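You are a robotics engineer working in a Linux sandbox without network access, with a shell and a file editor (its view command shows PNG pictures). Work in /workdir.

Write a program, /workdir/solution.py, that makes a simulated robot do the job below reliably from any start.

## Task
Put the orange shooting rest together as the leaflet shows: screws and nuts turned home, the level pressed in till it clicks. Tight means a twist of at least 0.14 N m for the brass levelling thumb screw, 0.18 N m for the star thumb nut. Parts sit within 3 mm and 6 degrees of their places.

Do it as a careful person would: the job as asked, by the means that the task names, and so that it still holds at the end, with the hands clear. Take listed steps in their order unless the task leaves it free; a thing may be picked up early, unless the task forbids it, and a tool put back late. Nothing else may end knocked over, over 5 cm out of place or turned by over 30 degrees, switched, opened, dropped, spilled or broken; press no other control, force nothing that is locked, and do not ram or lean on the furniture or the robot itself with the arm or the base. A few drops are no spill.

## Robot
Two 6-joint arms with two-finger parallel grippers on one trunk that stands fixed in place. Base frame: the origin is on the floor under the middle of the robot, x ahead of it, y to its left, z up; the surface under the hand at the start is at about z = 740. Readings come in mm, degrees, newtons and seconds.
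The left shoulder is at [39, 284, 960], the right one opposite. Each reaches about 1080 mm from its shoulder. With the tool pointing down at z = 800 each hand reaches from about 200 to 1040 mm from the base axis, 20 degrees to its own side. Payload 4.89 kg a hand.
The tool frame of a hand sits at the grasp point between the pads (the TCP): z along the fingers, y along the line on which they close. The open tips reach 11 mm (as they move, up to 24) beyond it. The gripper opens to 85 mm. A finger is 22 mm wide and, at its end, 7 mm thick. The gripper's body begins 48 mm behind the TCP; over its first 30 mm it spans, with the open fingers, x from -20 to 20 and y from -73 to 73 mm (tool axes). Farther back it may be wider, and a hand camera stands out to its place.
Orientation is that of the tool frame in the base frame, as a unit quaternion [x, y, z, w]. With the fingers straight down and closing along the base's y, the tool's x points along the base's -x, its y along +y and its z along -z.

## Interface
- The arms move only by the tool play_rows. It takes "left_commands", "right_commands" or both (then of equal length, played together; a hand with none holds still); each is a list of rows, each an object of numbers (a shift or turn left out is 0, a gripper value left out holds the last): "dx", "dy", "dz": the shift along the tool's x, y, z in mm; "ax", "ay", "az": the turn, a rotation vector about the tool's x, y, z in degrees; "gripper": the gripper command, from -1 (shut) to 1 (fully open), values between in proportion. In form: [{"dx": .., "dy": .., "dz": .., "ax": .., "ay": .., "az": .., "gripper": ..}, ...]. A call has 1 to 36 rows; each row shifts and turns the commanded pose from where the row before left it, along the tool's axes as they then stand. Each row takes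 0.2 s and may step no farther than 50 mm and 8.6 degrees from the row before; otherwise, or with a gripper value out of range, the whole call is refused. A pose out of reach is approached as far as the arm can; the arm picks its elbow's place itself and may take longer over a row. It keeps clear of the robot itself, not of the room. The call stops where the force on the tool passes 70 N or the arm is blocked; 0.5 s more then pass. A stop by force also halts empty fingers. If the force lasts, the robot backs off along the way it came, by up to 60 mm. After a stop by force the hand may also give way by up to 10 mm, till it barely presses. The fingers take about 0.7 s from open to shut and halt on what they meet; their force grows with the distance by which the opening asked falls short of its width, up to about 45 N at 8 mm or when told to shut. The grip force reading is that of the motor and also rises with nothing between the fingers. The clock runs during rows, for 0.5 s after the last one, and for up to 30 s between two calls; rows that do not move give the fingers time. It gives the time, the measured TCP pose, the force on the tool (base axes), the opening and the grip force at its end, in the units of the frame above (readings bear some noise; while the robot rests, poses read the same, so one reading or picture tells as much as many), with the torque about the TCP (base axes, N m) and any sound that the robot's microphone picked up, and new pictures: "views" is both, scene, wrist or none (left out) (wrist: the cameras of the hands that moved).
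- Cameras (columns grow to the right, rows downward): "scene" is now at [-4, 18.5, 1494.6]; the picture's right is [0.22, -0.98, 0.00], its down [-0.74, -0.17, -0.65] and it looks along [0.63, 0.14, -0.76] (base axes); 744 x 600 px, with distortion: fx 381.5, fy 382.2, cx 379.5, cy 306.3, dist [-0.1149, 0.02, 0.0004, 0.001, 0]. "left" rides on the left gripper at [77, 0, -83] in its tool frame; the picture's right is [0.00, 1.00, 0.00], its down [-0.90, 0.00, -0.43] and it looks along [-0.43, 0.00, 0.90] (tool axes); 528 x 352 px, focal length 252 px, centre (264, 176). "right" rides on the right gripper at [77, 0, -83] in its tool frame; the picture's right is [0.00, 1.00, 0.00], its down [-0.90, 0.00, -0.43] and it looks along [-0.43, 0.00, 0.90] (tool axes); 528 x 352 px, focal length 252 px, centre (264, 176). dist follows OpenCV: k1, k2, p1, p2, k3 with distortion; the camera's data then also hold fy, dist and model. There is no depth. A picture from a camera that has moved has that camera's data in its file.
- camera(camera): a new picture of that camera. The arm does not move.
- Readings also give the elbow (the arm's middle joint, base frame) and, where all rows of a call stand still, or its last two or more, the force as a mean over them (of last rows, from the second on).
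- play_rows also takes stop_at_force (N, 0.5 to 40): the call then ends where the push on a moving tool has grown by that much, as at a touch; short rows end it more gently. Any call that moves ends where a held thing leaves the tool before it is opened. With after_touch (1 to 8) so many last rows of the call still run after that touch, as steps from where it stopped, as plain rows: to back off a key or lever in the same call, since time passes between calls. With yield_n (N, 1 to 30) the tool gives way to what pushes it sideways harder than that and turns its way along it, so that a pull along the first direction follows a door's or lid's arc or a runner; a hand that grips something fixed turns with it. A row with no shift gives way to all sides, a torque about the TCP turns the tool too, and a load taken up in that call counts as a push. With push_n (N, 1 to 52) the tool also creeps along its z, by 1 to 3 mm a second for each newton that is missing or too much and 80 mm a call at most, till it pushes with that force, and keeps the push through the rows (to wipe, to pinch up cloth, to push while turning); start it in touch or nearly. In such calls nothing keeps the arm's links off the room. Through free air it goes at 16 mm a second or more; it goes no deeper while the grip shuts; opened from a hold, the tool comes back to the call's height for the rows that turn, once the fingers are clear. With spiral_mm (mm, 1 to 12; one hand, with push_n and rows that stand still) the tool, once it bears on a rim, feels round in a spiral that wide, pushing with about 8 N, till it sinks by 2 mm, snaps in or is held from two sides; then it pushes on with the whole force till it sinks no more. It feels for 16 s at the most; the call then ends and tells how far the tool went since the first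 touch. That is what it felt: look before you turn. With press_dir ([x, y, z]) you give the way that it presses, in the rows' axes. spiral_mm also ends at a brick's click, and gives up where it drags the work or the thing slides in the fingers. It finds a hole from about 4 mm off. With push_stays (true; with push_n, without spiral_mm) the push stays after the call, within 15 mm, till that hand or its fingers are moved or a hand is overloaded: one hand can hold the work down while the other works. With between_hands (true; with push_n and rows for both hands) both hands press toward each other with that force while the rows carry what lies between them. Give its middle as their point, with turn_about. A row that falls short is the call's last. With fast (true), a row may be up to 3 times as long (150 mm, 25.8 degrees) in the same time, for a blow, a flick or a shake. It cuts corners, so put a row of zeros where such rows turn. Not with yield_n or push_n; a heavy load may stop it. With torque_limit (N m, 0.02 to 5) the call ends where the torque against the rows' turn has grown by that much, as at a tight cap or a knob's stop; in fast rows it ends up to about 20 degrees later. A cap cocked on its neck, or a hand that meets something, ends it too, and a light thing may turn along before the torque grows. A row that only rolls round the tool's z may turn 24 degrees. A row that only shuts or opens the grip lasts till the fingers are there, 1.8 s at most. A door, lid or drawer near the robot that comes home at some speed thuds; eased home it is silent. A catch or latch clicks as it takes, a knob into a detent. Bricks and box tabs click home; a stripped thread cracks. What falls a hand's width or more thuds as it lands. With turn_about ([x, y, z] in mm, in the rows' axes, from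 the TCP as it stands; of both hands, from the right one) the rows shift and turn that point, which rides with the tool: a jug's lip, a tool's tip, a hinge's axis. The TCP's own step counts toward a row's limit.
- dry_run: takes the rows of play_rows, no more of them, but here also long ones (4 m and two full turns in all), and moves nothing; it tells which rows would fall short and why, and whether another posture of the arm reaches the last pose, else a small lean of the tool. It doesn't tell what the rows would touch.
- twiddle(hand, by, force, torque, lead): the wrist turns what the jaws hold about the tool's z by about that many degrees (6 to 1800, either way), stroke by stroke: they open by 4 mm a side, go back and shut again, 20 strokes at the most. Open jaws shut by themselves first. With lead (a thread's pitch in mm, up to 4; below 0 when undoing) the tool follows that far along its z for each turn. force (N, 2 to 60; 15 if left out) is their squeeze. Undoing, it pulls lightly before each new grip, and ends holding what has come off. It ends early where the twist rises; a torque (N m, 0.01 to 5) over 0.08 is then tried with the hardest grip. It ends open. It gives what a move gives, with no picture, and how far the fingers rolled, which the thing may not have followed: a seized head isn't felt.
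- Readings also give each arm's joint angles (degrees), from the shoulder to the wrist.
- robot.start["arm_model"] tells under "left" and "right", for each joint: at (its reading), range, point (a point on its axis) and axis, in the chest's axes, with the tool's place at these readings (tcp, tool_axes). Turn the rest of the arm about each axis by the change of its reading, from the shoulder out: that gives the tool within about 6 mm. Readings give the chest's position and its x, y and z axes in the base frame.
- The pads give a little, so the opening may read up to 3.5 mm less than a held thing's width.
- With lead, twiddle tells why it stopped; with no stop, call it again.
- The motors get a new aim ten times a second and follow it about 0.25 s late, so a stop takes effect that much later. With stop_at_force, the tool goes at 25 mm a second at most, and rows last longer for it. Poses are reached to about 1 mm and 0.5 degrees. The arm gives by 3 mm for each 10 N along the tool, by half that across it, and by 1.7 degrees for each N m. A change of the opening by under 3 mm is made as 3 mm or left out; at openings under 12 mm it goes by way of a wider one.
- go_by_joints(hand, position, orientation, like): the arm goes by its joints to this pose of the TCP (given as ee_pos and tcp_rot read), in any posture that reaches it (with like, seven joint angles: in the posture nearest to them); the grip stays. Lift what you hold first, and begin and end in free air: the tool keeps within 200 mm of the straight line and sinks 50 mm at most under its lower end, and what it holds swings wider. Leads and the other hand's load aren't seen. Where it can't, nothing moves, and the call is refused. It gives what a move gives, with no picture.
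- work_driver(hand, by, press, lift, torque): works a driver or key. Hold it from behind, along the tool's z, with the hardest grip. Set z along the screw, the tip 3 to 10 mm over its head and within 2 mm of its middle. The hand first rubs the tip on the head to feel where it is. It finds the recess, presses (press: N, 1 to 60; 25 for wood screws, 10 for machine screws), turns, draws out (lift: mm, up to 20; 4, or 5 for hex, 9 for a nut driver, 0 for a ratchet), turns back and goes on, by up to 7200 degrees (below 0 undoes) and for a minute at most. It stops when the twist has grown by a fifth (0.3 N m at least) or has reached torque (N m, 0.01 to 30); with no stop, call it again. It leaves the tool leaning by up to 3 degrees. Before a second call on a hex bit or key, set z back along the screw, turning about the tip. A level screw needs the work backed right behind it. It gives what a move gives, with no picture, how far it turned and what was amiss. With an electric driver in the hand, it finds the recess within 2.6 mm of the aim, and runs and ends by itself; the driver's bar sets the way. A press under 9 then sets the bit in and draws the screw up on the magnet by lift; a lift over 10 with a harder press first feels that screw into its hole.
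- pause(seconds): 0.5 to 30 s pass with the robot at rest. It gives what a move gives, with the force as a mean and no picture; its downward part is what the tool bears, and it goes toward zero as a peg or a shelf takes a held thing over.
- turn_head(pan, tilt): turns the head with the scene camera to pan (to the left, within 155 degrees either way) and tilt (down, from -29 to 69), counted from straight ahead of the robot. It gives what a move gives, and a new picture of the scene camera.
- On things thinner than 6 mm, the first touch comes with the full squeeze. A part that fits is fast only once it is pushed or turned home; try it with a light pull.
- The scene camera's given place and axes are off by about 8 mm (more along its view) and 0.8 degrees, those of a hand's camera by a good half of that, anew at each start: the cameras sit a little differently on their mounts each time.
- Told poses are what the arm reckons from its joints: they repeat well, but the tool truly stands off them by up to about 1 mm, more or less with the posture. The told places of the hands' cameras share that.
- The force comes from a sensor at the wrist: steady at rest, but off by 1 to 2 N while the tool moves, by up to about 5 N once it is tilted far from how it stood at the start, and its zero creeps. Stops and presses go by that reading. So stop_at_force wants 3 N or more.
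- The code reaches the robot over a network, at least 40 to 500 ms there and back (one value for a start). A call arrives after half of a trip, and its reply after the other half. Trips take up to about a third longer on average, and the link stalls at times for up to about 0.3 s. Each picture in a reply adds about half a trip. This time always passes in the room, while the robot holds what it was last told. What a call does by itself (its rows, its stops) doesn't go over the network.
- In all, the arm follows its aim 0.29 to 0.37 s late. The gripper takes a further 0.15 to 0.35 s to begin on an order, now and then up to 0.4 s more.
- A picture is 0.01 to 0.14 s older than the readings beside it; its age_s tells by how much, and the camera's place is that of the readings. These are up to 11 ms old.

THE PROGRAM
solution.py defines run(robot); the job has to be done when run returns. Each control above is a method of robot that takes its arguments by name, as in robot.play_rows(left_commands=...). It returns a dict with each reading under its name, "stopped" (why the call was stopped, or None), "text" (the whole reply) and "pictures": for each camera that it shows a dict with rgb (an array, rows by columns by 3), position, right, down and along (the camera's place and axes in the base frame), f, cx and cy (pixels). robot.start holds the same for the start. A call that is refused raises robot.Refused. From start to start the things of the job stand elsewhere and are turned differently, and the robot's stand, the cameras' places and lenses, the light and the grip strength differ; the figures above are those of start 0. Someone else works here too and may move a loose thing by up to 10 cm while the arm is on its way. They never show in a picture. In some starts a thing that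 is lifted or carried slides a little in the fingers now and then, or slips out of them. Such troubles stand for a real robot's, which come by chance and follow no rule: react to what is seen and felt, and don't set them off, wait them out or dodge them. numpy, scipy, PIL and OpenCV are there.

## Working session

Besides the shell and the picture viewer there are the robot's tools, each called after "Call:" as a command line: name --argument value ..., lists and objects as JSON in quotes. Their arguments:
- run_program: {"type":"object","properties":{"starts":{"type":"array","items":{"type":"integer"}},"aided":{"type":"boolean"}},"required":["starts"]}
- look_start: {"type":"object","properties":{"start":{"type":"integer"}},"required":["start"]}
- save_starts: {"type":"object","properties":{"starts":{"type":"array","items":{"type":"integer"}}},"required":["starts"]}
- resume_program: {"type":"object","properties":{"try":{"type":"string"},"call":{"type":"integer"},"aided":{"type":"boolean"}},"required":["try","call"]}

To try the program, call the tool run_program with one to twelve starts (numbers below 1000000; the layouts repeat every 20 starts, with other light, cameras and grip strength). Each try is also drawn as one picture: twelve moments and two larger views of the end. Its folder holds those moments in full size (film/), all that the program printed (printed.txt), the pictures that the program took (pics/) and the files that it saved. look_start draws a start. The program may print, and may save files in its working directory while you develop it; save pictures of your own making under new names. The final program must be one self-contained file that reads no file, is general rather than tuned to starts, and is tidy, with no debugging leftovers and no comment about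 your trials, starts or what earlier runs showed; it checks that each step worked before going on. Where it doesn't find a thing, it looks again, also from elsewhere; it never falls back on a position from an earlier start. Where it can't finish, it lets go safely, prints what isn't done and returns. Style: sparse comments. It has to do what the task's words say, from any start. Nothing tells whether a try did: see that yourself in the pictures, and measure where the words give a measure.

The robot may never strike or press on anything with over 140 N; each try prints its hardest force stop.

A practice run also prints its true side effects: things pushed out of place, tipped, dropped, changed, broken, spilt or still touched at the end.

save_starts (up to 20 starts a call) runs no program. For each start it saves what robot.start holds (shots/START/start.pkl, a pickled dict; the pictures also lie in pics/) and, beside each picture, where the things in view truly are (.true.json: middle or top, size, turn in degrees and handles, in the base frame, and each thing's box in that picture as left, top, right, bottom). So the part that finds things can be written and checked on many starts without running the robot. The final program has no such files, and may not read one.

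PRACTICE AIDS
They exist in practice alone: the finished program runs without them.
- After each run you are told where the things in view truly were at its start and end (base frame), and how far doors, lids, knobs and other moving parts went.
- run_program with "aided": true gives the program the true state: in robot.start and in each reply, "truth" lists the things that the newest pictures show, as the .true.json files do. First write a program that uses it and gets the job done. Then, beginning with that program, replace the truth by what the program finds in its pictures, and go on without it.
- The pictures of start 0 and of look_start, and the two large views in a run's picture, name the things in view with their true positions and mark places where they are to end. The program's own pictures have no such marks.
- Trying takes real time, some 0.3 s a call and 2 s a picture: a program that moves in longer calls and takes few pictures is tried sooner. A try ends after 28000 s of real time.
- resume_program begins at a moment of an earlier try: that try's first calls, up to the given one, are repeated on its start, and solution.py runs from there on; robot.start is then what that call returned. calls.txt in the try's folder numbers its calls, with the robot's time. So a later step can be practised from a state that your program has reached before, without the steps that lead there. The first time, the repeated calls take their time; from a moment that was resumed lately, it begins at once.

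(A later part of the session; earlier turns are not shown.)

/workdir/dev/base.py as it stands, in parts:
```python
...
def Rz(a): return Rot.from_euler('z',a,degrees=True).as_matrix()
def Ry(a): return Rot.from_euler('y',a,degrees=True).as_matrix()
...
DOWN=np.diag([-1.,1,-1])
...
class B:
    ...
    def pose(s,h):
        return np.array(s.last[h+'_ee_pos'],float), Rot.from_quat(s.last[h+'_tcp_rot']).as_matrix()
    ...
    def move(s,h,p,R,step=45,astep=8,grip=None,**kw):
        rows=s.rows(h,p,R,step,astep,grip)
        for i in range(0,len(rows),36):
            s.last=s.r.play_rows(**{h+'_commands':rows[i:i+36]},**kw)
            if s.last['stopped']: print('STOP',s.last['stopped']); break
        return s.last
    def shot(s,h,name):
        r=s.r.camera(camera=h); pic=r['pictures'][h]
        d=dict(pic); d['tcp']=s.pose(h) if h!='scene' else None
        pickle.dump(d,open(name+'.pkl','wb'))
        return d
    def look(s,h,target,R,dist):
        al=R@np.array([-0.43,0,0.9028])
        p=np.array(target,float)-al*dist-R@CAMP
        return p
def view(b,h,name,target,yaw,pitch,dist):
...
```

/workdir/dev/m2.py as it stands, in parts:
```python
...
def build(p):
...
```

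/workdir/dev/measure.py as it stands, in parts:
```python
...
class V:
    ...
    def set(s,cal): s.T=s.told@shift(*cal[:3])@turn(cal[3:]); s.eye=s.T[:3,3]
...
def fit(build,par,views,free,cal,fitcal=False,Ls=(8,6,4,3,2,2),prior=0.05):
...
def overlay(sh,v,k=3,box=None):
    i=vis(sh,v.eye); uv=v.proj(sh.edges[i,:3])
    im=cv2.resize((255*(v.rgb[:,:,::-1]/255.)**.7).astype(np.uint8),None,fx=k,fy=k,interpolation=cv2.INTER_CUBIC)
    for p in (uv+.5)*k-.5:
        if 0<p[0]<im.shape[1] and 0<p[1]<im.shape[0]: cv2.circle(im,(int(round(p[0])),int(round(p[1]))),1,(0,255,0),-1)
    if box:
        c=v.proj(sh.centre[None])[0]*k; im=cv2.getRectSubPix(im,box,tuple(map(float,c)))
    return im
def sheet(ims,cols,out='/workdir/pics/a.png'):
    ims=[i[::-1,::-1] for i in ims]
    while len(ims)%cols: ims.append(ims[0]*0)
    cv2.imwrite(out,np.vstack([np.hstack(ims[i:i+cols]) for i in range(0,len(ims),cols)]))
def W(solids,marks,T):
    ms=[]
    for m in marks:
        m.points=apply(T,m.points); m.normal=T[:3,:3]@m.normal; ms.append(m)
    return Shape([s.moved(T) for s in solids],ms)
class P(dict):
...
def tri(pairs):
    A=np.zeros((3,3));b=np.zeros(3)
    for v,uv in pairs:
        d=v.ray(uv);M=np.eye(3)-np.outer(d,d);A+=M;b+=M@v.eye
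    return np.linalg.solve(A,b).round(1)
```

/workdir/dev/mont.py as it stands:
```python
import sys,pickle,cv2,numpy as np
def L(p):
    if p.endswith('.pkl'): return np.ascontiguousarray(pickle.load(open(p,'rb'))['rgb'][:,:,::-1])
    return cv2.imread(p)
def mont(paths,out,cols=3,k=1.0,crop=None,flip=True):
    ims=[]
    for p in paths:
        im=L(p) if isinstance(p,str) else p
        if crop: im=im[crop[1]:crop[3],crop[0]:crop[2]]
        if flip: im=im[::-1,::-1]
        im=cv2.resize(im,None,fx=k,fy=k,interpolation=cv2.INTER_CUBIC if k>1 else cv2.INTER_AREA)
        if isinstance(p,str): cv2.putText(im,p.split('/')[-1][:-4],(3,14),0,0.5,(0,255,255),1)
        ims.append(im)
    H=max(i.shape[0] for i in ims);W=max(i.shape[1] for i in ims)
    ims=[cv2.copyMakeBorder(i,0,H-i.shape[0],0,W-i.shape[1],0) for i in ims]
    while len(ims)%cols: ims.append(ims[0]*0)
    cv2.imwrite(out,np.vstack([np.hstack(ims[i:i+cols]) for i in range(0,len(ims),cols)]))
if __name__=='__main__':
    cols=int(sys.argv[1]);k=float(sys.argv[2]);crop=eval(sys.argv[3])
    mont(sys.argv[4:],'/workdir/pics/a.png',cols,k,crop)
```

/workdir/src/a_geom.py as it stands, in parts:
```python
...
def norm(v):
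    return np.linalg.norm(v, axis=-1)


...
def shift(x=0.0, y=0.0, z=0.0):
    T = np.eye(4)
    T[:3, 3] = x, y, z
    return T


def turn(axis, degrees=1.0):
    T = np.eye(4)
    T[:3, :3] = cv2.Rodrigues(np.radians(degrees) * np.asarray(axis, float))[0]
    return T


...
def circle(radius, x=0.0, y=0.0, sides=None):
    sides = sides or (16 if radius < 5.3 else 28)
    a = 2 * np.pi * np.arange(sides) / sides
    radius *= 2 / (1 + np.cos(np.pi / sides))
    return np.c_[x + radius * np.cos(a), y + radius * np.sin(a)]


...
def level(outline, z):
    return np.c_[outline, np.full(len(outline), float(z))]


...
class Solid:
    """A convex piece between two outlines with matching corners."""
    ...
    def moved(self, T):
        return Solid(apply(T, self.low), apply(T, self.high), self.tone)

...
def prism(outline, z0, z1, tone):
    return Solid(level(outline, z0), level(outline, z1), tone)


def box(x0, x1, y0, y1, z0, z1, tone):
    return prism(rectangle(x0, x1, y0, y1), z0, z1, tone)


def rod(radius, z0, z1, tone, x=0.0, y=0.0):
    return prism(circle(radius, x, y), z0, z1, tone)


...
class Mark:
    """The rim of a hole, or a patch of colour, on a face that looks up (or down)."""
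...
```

View /workdir/pics/a.png

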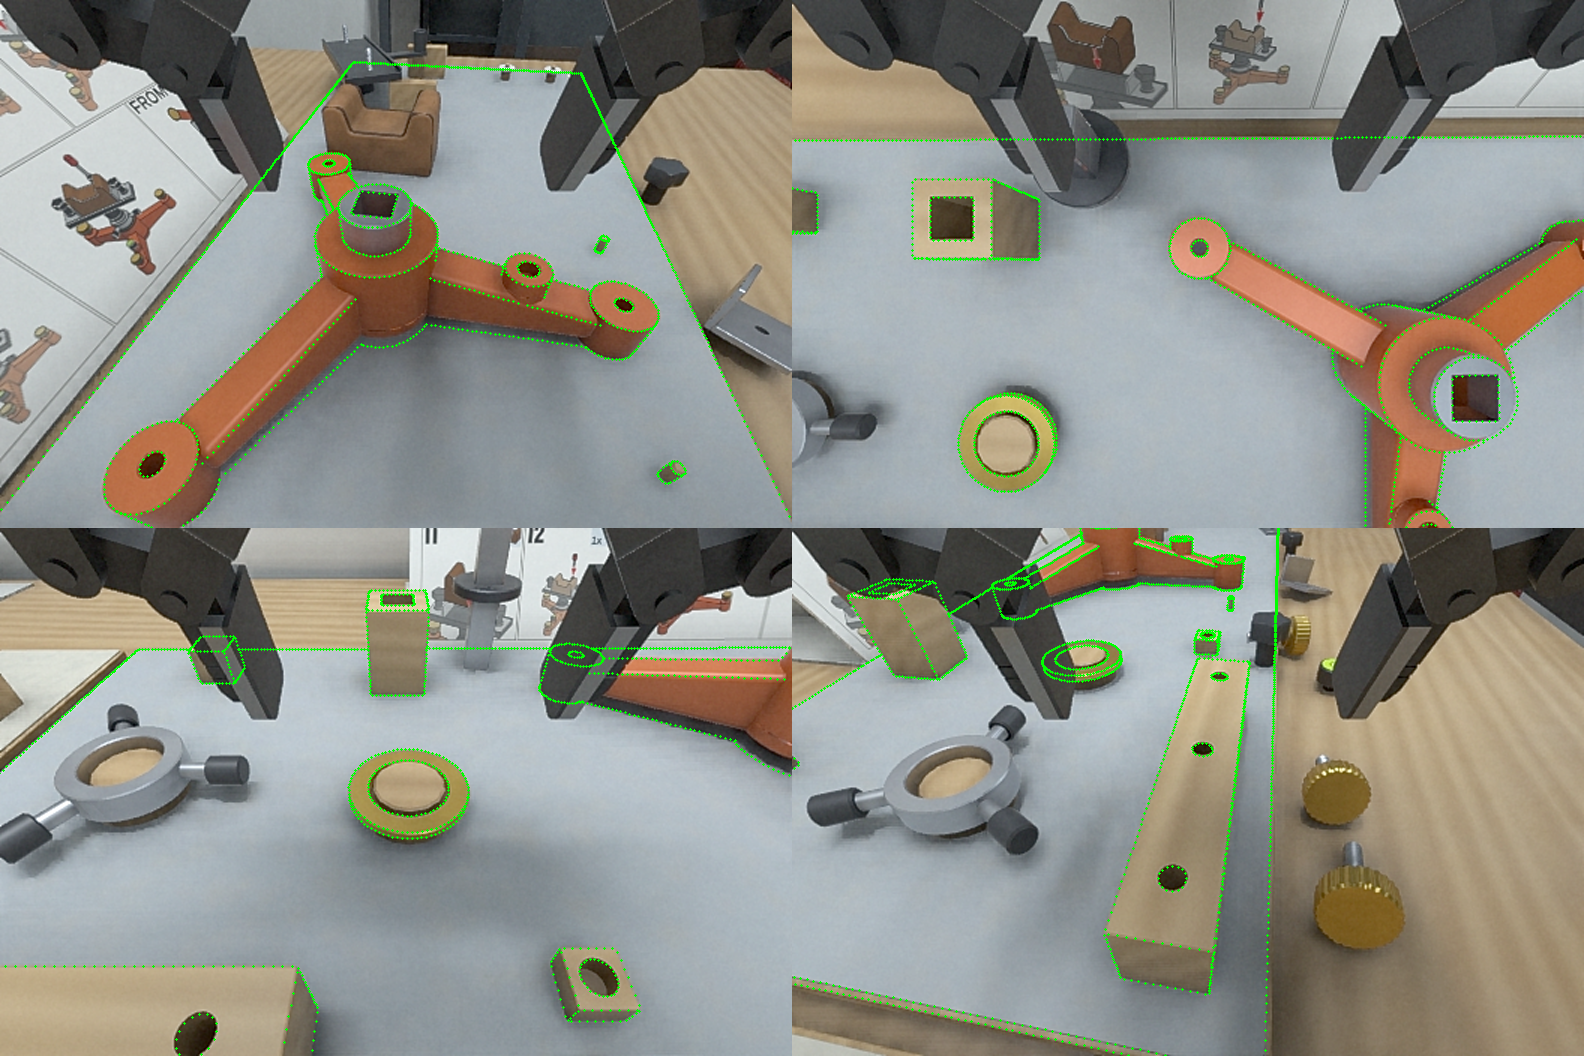

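```bash
cd /workdir/dev; export OMP_NUM_THREADS=1 OPENBLAS_NUM_THREADS=1; cat > m3.py <<'EOF'
from measure import *
R='/workdir/runs/004_start1/'
_,cal=pickle.load(open('m2.pkl','rb'))
G=lambda *a:[V(R+n+str(k)+'.pkl') for n in a for k in range(3)]
ims=[]
def go(name,build,par,views,fixed=(),show=(0,1,2),pose='x y z'.split()):
    print(name)
    par,_=fit(build,par,views,[k for k in pose if k in par and k not in fixed],cal,Ls=(6,4,3))
    par,_=fit(build,par,views,[k for k in par if k not in fixed],cal,Ls=(4,3,3,2,2),prior=0.3)
    sh=build(par)
    for i in show: ims.append(overlay(sh,views[i],2.5 if name in('wheel','pin','col') else 4,(260,330)))
def wheel(p):
    p=P(p);S=[rod(p.r,0,14,'s')];M=[Mark(circle(p.ri),14)]
    for a in (-90,30,150):
        T=turn(Z,a)@shift(0,0,p.h)@turn(Y,90)
        S+=[rod(p.sr,20,p.k0,'s').moved(T),rod(p.kr,p.k0,p.k1,'k').moved(T)]
    return W(S,M,shift(p.x,p.y,p.z))
go('wheel',wheel,dict(x=590,y=365,z=760,r=26,ri=17.5,h=7,sr=3.5,k0=38,k1=55,kr=7),G('wheel'))
def pin(p):
    p=P(p);S=[rod(p.sr,20,p.k0,'s'),rod(p.cr,p.c0,p.c1,'s'),rod(p.kr,p.k0,p.k1,'k'),Solid(level(circle(p.kr),p.k1),level(circle(p.tr,sides=28),p.top),'k'),box(-p.w,p.w,-p.w,p.w,-4.5,p.c0,'w')]
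    return W(S,[],shift(p.x,p.y,757))
go('pin',pin,dict(x=710,y=365,sr=4,cr=6.5,c0=16,c1=19,k0=60,k1=80,kr=9,tr=6.5,top=83,w=10),G('pin','wheel','col'),show=(1,2,4))
def col(p):
    p=P(p);S=[box(-p.a,p.a,-p.a,p.a,0,p.c0,'s'),rod(p.r,p.c0,p.c1,'k'),box(-p.b,p.b,-p.b,p.b,p.c1,p.top,'s')]
    return W(S,[],shift(p.x,p.y,752.3)@turn(Z,p.yaw))
go('col',col,dict(x=726,y=182,yaw=-96,a=9,b=9,c0=50,c1=57,r=22,top=94),G('col','footl'),show=(1,2,5))
def star(r,c):
    a=np.radians([k*72+d for k in range(5) for d in (-c,0,c)]); rr=np.tile([r*.965,r,r*.965],5)
    return np.c_[rr*np.cos(a),rr*np.sin(a)]
def nut(p):
    p=P(p);S=[rod(p.sr,0,p.h0,'k'),prism(star(p.r,p.c),p.h0,p.top,'k')]
    return W(S,[],shift(p.x,p.y,752.3)@turn(Z,p.yaw))
go('nut',nut,dict(x=455,y=197,yaw=-180,sr=7.5,h0=20,r=15.5,c=9,top=33),G('nut'))
def lev(p):
    p=P(p);S=[rod(5.1,0,p.h0,'k'),rod(p.r,p.h0,p.top,'k')]
    return W(S,[Mark(circle(p.g),p.top),Mark(circle(p.b),p.top)],shift(p.x,p.y,740.3))
go('lev',lev,dict(x=406,y=206,h0=7,r=11,top=19,g=9.5,b=3.7),G('nut'))
def scr(p):
    p=P(p);S=[rod(p.sr,p.tip,p.c0,'s'),rod(p.cr,p.c0,p.h0,'b'),rod(p.r,p.h0,47,'b')]
    T=lambda x,y,z,a,t:shift(x,y,z)@turn(Z,a)@turn(Y,t)@shift(0,0,-23.5)
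    return W([s.moved(T(p.x,p.y,p.z,p.a,p.t)) for s in S]+[s.moved(T(p.x2,p.y2,p.z2,p.a2,p.t2)) for s in S]+[s.moved(T(p.x3,p.y3,p.z3,p.a3,p.t3)) for s in S],[],np.eye(4))
pp=dict(x=418,y=317,z=751,a=90,t=72,x2=413,y2=377,z2=751,a2=80,t2=72,x3=447,y3=155,z3=756,a3=190,t3=92)
go('scr',scr,dict(**pp,sr=4,tip=0,c0=30,cr=7,h0=35,r=15),G('scr','nut','rack'),pose=list(pp),show=())
def jaw(p):
    p=P(p);S=[box(-p.l,p.m,-p.w,p.w,0,p.t,'s'),box(p.m-p.u,p.m,-p.w,p.w,p.t,p.h,'s')]
    return W(S,[Mark(circle(p.hr),p.t)],shift(p.x,p.y,p.z)@turn([p.a,p.b,0])@turn(Z,p.yaw))
v=G('jaw','foot')
for u in v:u.set(cal)
F=lambda x,y,c,r:(429-(x-528*c)/1.6,289-(y-352*r)/1.6)
h=tri([(v[0],F(267,882,0,2)),(v[1],F(796,901,1,2)),(v[2],F(1333,906,2,2))]);print(h)
go('jaw',jaw,dict(x=h[0],y=h[1],z=h[2]-3,a=2,b=-14,yaw=-41,l=18,m=21,w=25,t=3,u=3,h=28,hr=3.3),v,pose='x y z a b yaw'.split())
sheet(ims,6)
EOF
time python3 m3.py
```

```text
wheel
rms 0.65 {'x': 589.68, 'y': 364.56, 'z': 759.93} [5.16, -1.55, -4.83, -0.08, 0.14, 0.08]
rms 0.36 {'x': 589.57, 'y': 364.6, 'z': 760.08, 'r': 25.72, 'ri': 17.83, 'h': 7.37, 'sr': 4.02, 'k0': 38.13, 'k1': 53.74, 'kr': 6.6} [5.16, -1.55, -4.83, -0.08, 0.14, 0.08]
pin
rms 0.8 {'x': 709.52, 'y': 364.73} [5.16, -1.55, -4.83, -0.08, 0.14, 0.08]
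rms 0.33 {'x': 709.55, 'y': 364.73, 'sr': 3.9, 'cr': 5.94, 'c0': 18.94, 'c1': 19.38, 'k0': 62.22, 'k1': 80.22, 'kr': 8.75, 'tr': 6.03, 'top': 83.48, 'w': 11.76} [5.16, -1.55, -4.83, -0.08, 0.14, 0.08]
col
rms 0.66 {'x': 725.72, 'y': 181.82} [5.16, -1.55, -4.83, -0.08, 0.14, 0.08]
rms 0.38 {'x': 725.69, 'y': 181.73, 'yaw': -95.86, 'a': 8.63, 'b': 8.59, 'c0': 51.11, 'c1': 56.43, 'r': 21.8, 'top': 93.6} [5.16, -1.55, -4.83, -0.08, 0.14, 0.08]
nut
rms 0.99 {'x': 456.13, 'y': 196.19} [5.16, -1.55, -4.83, -0.08, 0.14, 0.08]
rms 0.41 {'x': 454.68, 'y': 196.56, 'yaw': -183.11, 'sr': 7.08, 'h0': 20.96, 'r': 14.28, 'c': 5.16, 'top': 33.13} [5.16, -1.55, -4.83, -0.08, 0.14, 0.08]
lev
rms 0.53 {'x': 405.73, 'y': 205.52} [5.16, -1.55, -4.83, -0.08, 0.14, 0.08]
rms 0.3 {'x': 405.67, 'y': 205.6, 'h0': 8.22, 'r': 10.85, 'top': 19.43, 'g': 9.13, 'b': 2.97} [5.16, -1.55, -4.83, -0.08, 0.14, 0.08]
scr
rms 0.64 {'x': 417.91, 'y': 316.46, 'z': 751.17, 'a': 90.18, 't': 72.87, 'x2': 412.8, 'y2': 376.5, 'z2': 750.9, 'a2': 80.0, 't2': 72.09, 'x3': 446.9, 'y3': 154.71, 'z3': 756.02, 'a3': 196.4, 't3': 92.05} [5.16, -1.55, -4.83, -0.08, 0.14, 0.08]
rms 0.42 {'x': 417.86, 'y': 315.69, 'z': 751.1, 'a': 90.49, 't': 71.73, 'x2': 412.64, 'y2': 375.72, 'z2': 751.04, 'a2': 79.72, 't2': 71.42, 'x3': 447.73, 'y3': 155.15, 'z3': 756.4, 'a3': 196.44, 't3': 92.31, 'sr': 3.79, 'tip': 1.3, 'c0': 30.81, 'cr': 7.63, 'h0': 36.44, 'r': 14.81} [5.16, -1.55, -4.83, -0.08, 0.14, 0.08]
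[4.122e+02 5.000e-01 7.507e+02]
jaw
rms 0.73 {'x': 413.06, 'y': 0.85, 'z': 746.88, 'a': 8.32, 'b': -11.72, 'yaw': -39.23} [5.16, -1.55, -4.83, -0.08, 0.14, 0.08]
rms 0.38 {'x': 412.68, 'y': 0.62, 'z': 750.0, 'a': 10.62, 'b': -8.28, 'yaw': -40.96, 'l': 16.95, 'm': 21.08, 'w': 24.69, 't': 0.25, 'u': 3.23, 'h': 24.69, 'hr': 3.17} [5.16, -1.55, -4.83, -0.08, 0.14, 0.08]
real	0m5.964s
user	0m5.917s
sys	0m0.068s
```

View /workdir/pics/a.png

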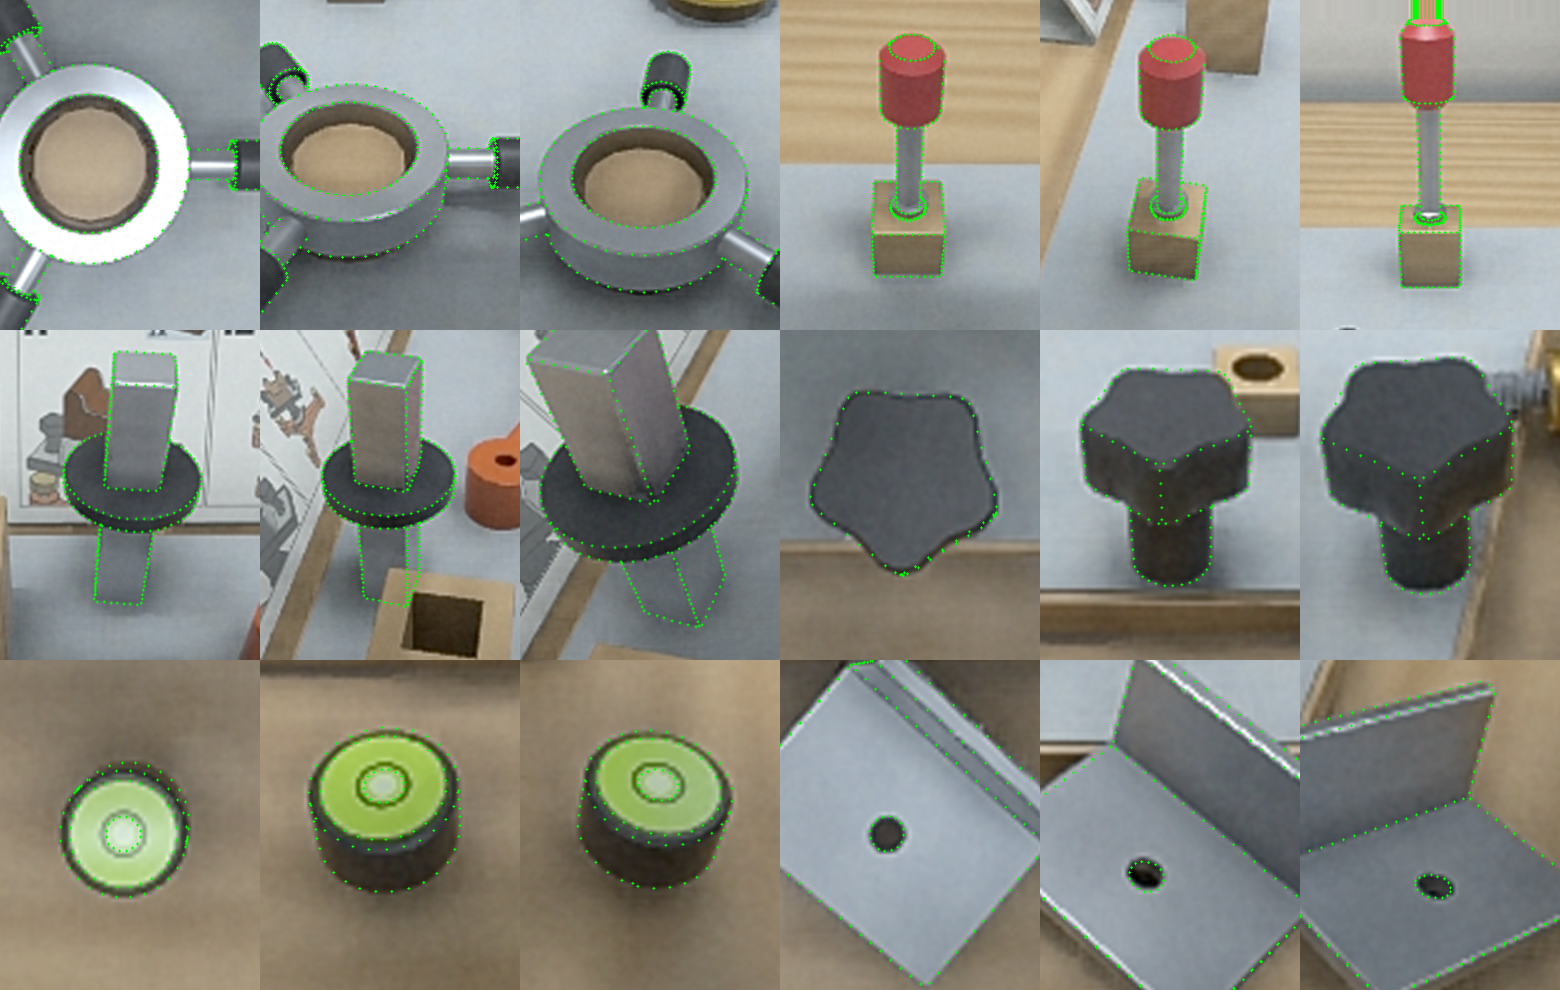

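```bash
cd /workdir/dev; export OMP_NUM_THREADS=1 OPENBLAS_NUM_THREADS=1; cat > m4.py <<'EOF'
from measure import *
R='/workdir/runs/004_start1/'
G=lambda *a:[V(R+n+str(k)+'.pkl') for n in a for k in range(3)]
vs=G('cradle','bag','wash','jawb','nutb')
F=lambda x,y,c,r:(452-(x-529*c)/1.4,299-(y-350*r)/1.4)
def build(p):
    p=P(p); S=[];M=[]
    S+=[rod(30,3,55.5,'o'),rod(16.8,55.5,72,'s')]
    for a in (180,60,-60):
        x,y=125*np.cos(np.radians(a)),125*np.sin(np.radians(a))
        S+=[rod(15.8,0,25.7,'o',x,y)]; M+=[Mark(circle(4.3,x,y),25.7)]
    S+=[box(-178,128,-428,428,-12,0,'g')]
    for x in (-80,-135):
        S+=[rod(p.wr,12,15,'w',x,-385),rod(p.ps,0,12,'w',x,-385),rod(p.pp,15,p.ph,'w',x,-385)]
    for y in (p.y1,p.y2): S+=[box(p.x0,p.x1,y-p.w,y+p.w,0,p.h,'w')]
    return W(S,M,shift(625,20,752))
for v in vs:v.set(np.zeros(6))
print(tri([(vs[6],F(263,810,0,2)),(vs[7],F(794,828,1,2)),(vs[8],F(1375,847,2,2))]))
print(tri([(vs[0],F(121,292,0,0)),(vs[1],F(598,286,1,0))]),tri([(vs[0],F(358,207,0,0)),(vs[1],F(897,197,1,0)),(vs[2],F(1283,229,2,0))]))
par=dict(wr=10,ps=5.5,pp=3,ph=18,x0=-5,x1=42,y1=-272,y2=-382,w=6,h=32)
par,cal=fit(build,par,vs,[],np.zeros(6),True,Ls=(10,8,6,4,3))
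for v in vs:v.set(cal)
print(tri([(vs[0],F(121,292,0,0)),(vs[1],F(598,286,1,0))]),tri([(vs[0],F(358,207,0,0)),(vs[1],F(897,197,1,0)),(vs[2],F(1283,229,2,0))]))
s1=tri([(vs[0],F(112,170,0,0)),(vs[1],F(648,130,1,0)),(vs[2],F(1297,65,2,0))]);s2=tri([(vs[0],F(363,50,0,0)),(vs[1],F(871,90,1,0)),(vs[2],F(1468,190,2,0))])
so=tri([(vs[0],F(310,246,0,0)),(vs[1],F(846,188,1,0)),(vs[2],F(1239,169,2,0))]);print(s1,s2,so,norm(s1-s2),norm((s1+s2)/2-so))
print('lip',tri([(vs[0],F(69,138,0,0)),(vs[1],F(615,137,1,0))]),tri([(vs[0],F(358,3,0,0)),(vs[1],F(880,91,1,0)),(vs[2],F(1524,212,2,0))]))
pickle.dump(cal,open('m4.pkl','wb'))
sh=build(par)
sheet([overlay(sh,vs[n],1.5) for n in (1,5,7,8)],2)
EOF
time python3 m4.py
```

```text
[ 545.7 -365.1  774.5]
[ 627.4 -236.   785.4] [ 671.3 -362.6  798. ]
rms 0.83 {} [1.15, -1.52, -0.93, 0.92, -0.14, 0.49]
[ 623.2 -234.9  785.7] [ 668.  -362.9  793.8]
[ 690.7 -243.   815. ] [ 748.6 -363.3  805.7] [ 652.9 -336.2  810.7] 133.83194685873772 74.48481388847001
lip [ 707.4 -214.9  799.5] [ 776.9 -370.1  791.2]
real	0m1.398s
user	0m1.246s
sys	0m0.128s
```

```bash
cd /workdir/dev; export OMP_NUM_THREADS=1 OPENBLAS_NUM_THREADS=1; python3 - <<'EOF'
import pickle,cv2,numpy as np
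for s in range(20):
    d=pickle.load(open(f'../shots/{s}/start.pkl','rb')); o=[]
    for c in ('left','right','scene'):
        p=d['pictures'][c]; g=cv2.cvtColor(p['rgb'],cv2.COLOR_RGB2GRAY).astype(np.float32)
        a=np.percentile(abs(cv2.Laplacian(cv2.GaussianBlur(g,(0,0),.7),-1)),99.5)/np.percentile(abs(cv2.Laplacian(cv2.GaussianBlur(g,(0,0),2),-1)),99.5)
        o.append(f"{c} f{p['f']:.0f} sharp {a:.1f} mean {p['rgb'].mean((0,1)).round().astype(int)}")
    print(s,*o,np.round(d['head pan, tilt']))
ims=[cv2.imread(f'../shots/{s}/pics/000_right.png') for s in range(20)]
import mont; mont.mont(ims,'../pics/a.png',4,0.75)
EOF
```

```text
0 left f252 sharp 5.2 mean [130 114  97] right f252 sharp 3.1 mean [109  89  72] scene f382 sharp 5.8 mean [110  99  87] [13. 50.]
1 left f252 sharp 5.6 mean [121 119 111] right f252 sharp 3.1 mean [106  99  94] scene f410 sharp 5.0 mean [117 109 100] [ 1. 52.]
2 left f252 sharp 4.8 mean [118 101  84] right f252 sharp 4.2 mean [102  87  73] scene f403 sharp 4.4 mean [99 99 95] [ 5. 46.]
3 left f252 sharp 3.5 mean [140 127 118] right f252 sharp 6.6 mean [105  95  90] scene f455 sharp 5.2 mean [105  98  95] [ 7. 43.]
4 left f252 sharp 3.9 mean [103  86  68] right f252 sharp 5.1 mean [98 82 66] scene f390 sharp 5.0 mean [92 90 82] [-4. 44.]
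5 left f252 sharp 4.7 mean [143 125 108] right f252 sharp 4.9 mean [97 88 82] scene f398 sharp 4.7 mean [115 103  95] [ 7. 48.]
6 left f252 sharp 3.4 mean [124 110 100] right f252 sharp 4.1 mean [128 116 106] scene f431 sharp 4.4 mean [128 121 114] [ 3. 52.]
7 left f252 sharp 3.5 mean [156 136 115] right f252 sharp 4.5 mean [111  98  87] scene f451 sharp 4.3 mean [149 132 117] [-1. 39.]
8 left f252 sharp 5.5 mean [143 120 100] right f252 sharp 3.6 mean [101  90  83] scene f377 sharp 5.0 mean [128 120 114] [ 1. 41.]
9 left f252 sharp 6.3 mean [117 104  87] right f252 sharp 5.5 mean [109 101  93] scene f458 sharp 5.1 mean [120 112 102] [ 7. 42.]
10 left f252 sharp 4.7 mean [116 105  93] right f252 sharp 3.8 mean [83 79 74] scene f407 sharp 4.5 mean [115 106  94] [-2. 53.]
11 left f252 sharp 5.1 mean [134 114  96] right f252 sharp 4.0 mean [112  95  80] scene f351 sharp 5.3 mean [124 108  95] [ 2. 48.]
12 left f252 sharp 5.4 mean [142 125 108] right f252 sharp 5.5 mean [112  97  84] scene f365 sharp 4.7 mean [127 119 109] [-1. 48.]
13 left f252 sharp 6.4 mean [158 147 137] right f252 sharp 4.5 mean [118 105  89] scene f370 sharp 4.4 mean [122 119 112] [ 8. 48.]
14 left f252 sharp 4.4 mean [128 103  82] right f252 sharp 6.7 mean [105  88  72] scene f454 sharp 5.8 mean [102  88  75] [ 4. 47.]
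15 left f252 sharp 4.3 mean [156 135 111] right f252 sharp 3.9 mean [124 112 101] scene f456 sharp 5.3 mean [139 133 126] [-5. 41.]
16 left f252 sharp 4.8 mean [133 105  83] right f252 sharp 5.0 mean [112 100  89] scene f422 sharp 5.2 mean [124 113 102] [12. 47.]
17 left f252 sharp 5.6 mean [146 134 124] right f252 sharp 5.4 mean [108  97  87] scene f376 sharp 4.9 mean [116 114 113] [ 2. 46.]
18 left f252 sharp 6.2 mean [107  95  79] right f252 sharp 3.5 mean [124 110  97] scene f394 sharp 5.0 mean [123 110  94] [ 6. 50.]
19 left f252 sharp 5.0 mean [136 115  98] right f252 sharp 5.5 mean [95 82 71] scene f420 sharp 5.8 mean [124 110  95] [ 8. 52.]
```

View /workdir/pics/a.png

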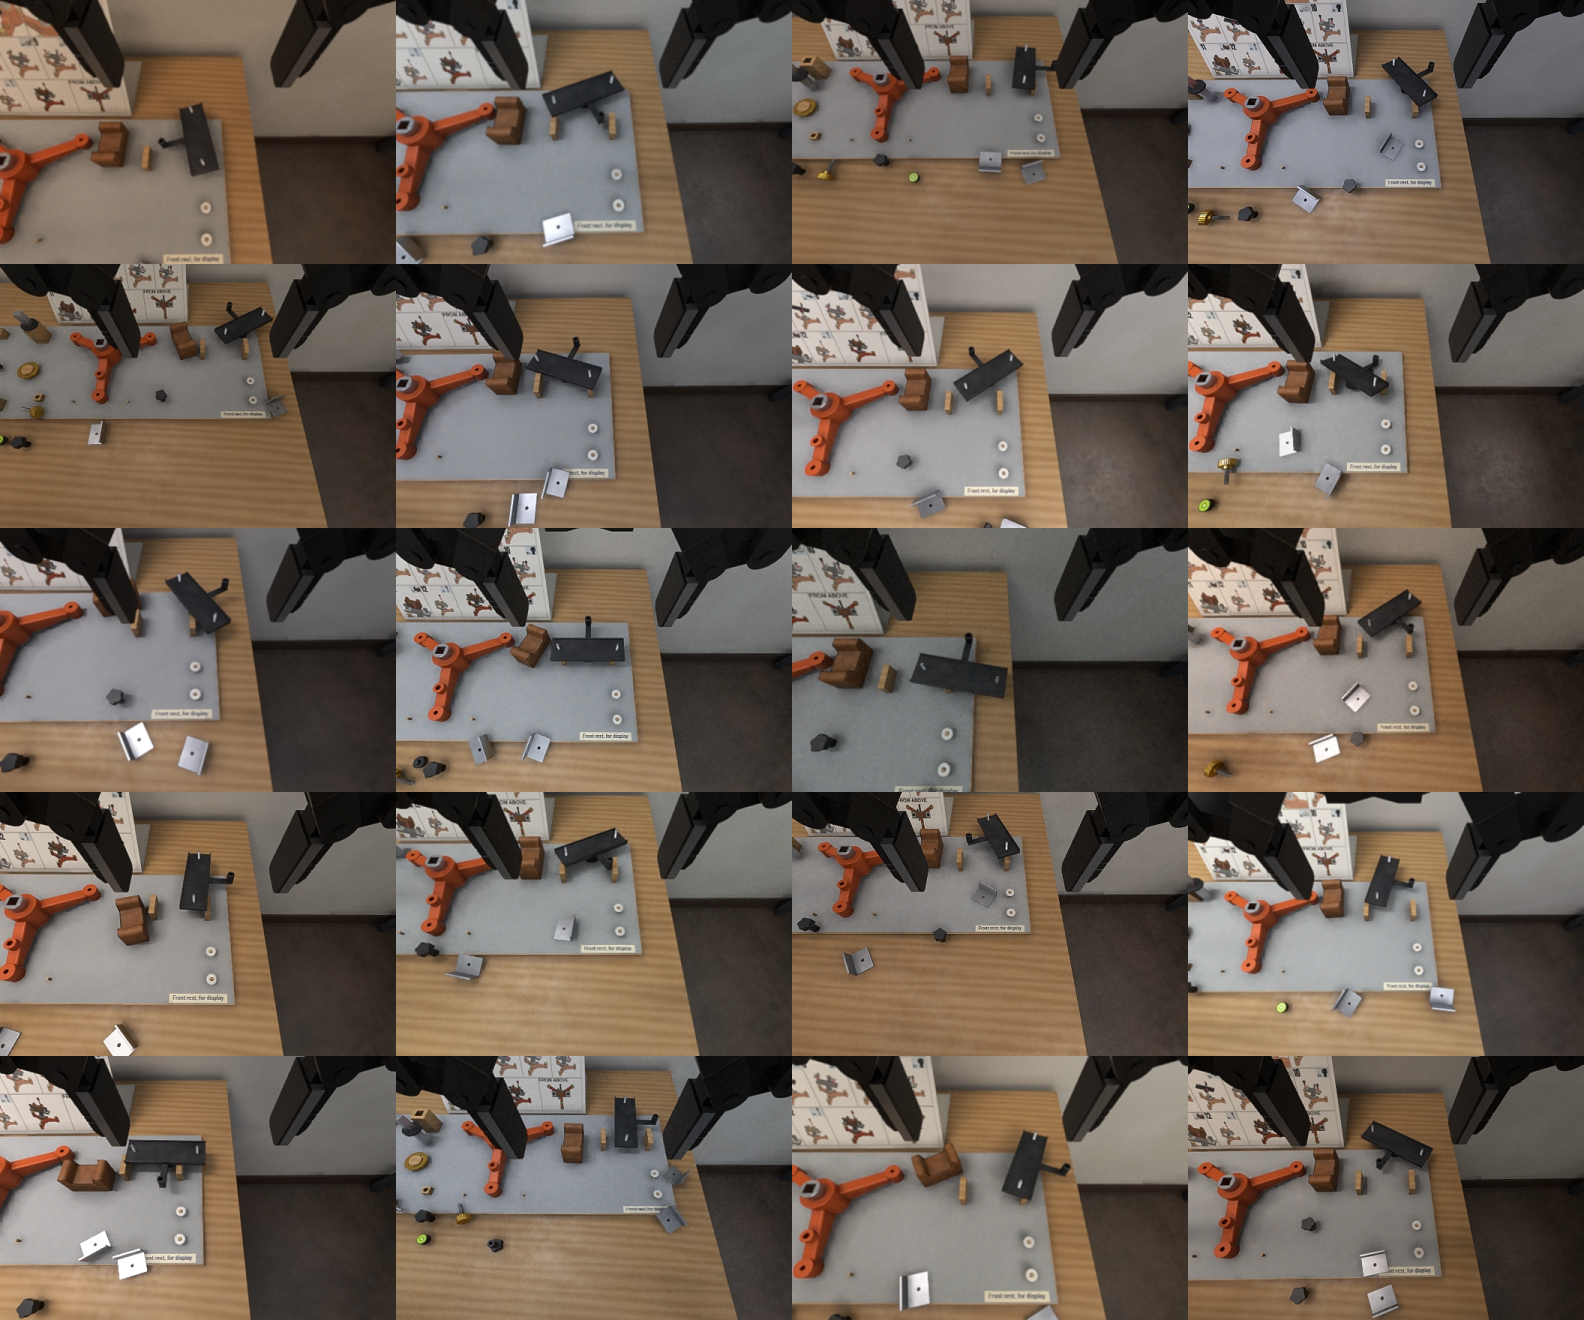

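```bash
cd /workdir; cat > dev/e4.py <<'EOF'
def run(robot):
    b=B(robot)
    b.move('left',[500,450,1100],DOWN)
    h='right'
    for nm,t,V in [('base',(660,70,790),[(0,0,230),(0,50,230),(70,45,230),(-50,40,230)]),
                   ('bag',(725,-110,790),[(0,0,190),(0,50,190),(60,55,190),(-50,50,190)]),
                   ('cradle',(775,-300,785),[(0,10,200),(0,55,200),(50,65,220),(-45,60,200),(100,60,220)]),
                   ('wash',(570,-300,765),[(0,0,165),(0,50,165),(80,55,175),(-40,55,175)]),
                   ('leaf',(850,-100,860),[(30,45,330),(80,60,380)])]:
        for k,(yaw,pitch,d) in enumerate(V):
            r=view(b,h,f'{nm}{k}',t,yaw,pitch,d)
    b.move('right',[520,-250,1000],DOWN)
    R=Rz(70)@Ry(-62)@DOWN
    for k,(yaw,g) in enumerate([(-100,1),(-100,-0.3),(-100,-1),(-10,-1),(80,-0.3)]):
        b.move('left',[580,150,950],Rz(yaw)@DOWN)
        r=robot.play_rows(left_commands=[dict(gripper=g)]); b.last=r
        p=b.look('right',[580,150,1010],R,230)
        b.move('right',p,R)
        d=b.shot('right',f'g{k}'); d['other']=b.pose('left'); d['gap']=(r['right_finger_gap'],r['left_finger_gap'])
        pickle.dump(d,open(f'g{k}.pkl','wb'))
EOF
cat dev/base.py dev/e4.py > solution.py
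```

```text
(no output)
```

Call:
run_program --starts '[3]'

```text
start 3: the program ran to its end; ended at 85 s after 60 calls; force stops 0; side effects: none; picture: runs/006_start3/film.png
truly, at the start (base frame, mm): brass thrust ring middle [630.0, 285.0, 764.0], turned -90.0 degrees; height wheel middle [640.0, 405.0, 767.0], turned -90.0 degrees; square column middle [734.0, 242.0, 799.0], turned -17.0 degrees; black bag cradle middle [782.0, -318.0, 781.0], turned -147.0 degrees; red tipped stop pin middle [760.0, 415.0, 798.0], turned -90.0 degrees; steel side jaw middle [589.0, -251.0, 766.0], turned -121.0 degrees; white nylon washer middle [595.0, -315.0, 765.0], turned -90.0 degrees; steel side jaw middle [470.0, -63.0, 761.0], turned 148.0 degrees; white nylon washer middle [540.0, -315.0, 765.0], turned -90.0 degrees; leather sand bag middle [725.0, -110.0, 780.0], turned 0.0 degrees; brass levelling thumb screw middle [544.0, 281.0, 767.0], turned -65.0 degrees; brass levelling thumb screw middle [436.0, 119.0, 751.0], turned -91.0 degrees; brass levelling thumb screw middle [433.0, 415.0, 751.0], turned -99.0 degrees; round spirit level middle [453.0, 186.0, 749.0], turned -51.0 degrees; star thumb nut middle [442.0, 46.0, 756.0], turned -135.0 degrees; star thumb nut middle [496.0, -161.0, 768.0], turned 130.0 degrees
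truly, at the end (base frame, mm): brass thrust ring middle [630.0, 285.0, 764.0], turned -90.0 degrees; height wheel middle [640.0, 405.0, 767.0], turned -90.0 degrees; square column middle [734.0, 242.0, 799.0], turned -17.0 degrees; black bag cradle middle [782.0, -318.0, 781.0], turned -147.0 degrees; red tipped stop pin middle [760.0, 415.0, 798.0], turned -90.0 degrees; steel side jaw middle [589.0, -251.0, 766.0], turned -121.0 degrees; steel side jaw middle [470.0, -63.0, 761.0], turned 148.0 degrees; white nylon washer middle [540.0, -315.0, 765.0], turned -90.0 degrees; leather sand bag middle [725.0, -110.0, 780.0], turned 0.0 degrees; brass levelling thumb screw middle [544.0, 281.0, 767.0], turned -65.0 degrees; brass levelling thumb screw middle [436.0, 119.0, 751.0], turned -91.0 degrees; brass levelling thumb screw middle [433.0, 415.0, 751.0], turned -99.0 degrees; round spirit level middle [453.0, 186.0, 749.0], turned -51.0 degrees; star thumb nut middle [442.0, 46.0, 756.0], turned -135.0 degrees; star thumb nut middle [496.0, -161.0, 768.0], turned 130.0 degrees; orange tripod base middle [643.0, 70.0, 788.0], turned -90.0 degrees
```

```bash
cd /workdir/runs/006_start3; python3 ../../dev/mont.py 3 1.0 None cradle?.pkl bag[23].pkl leaf?.pkl g[0134].pkl | head
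```

```text
(no output)
```

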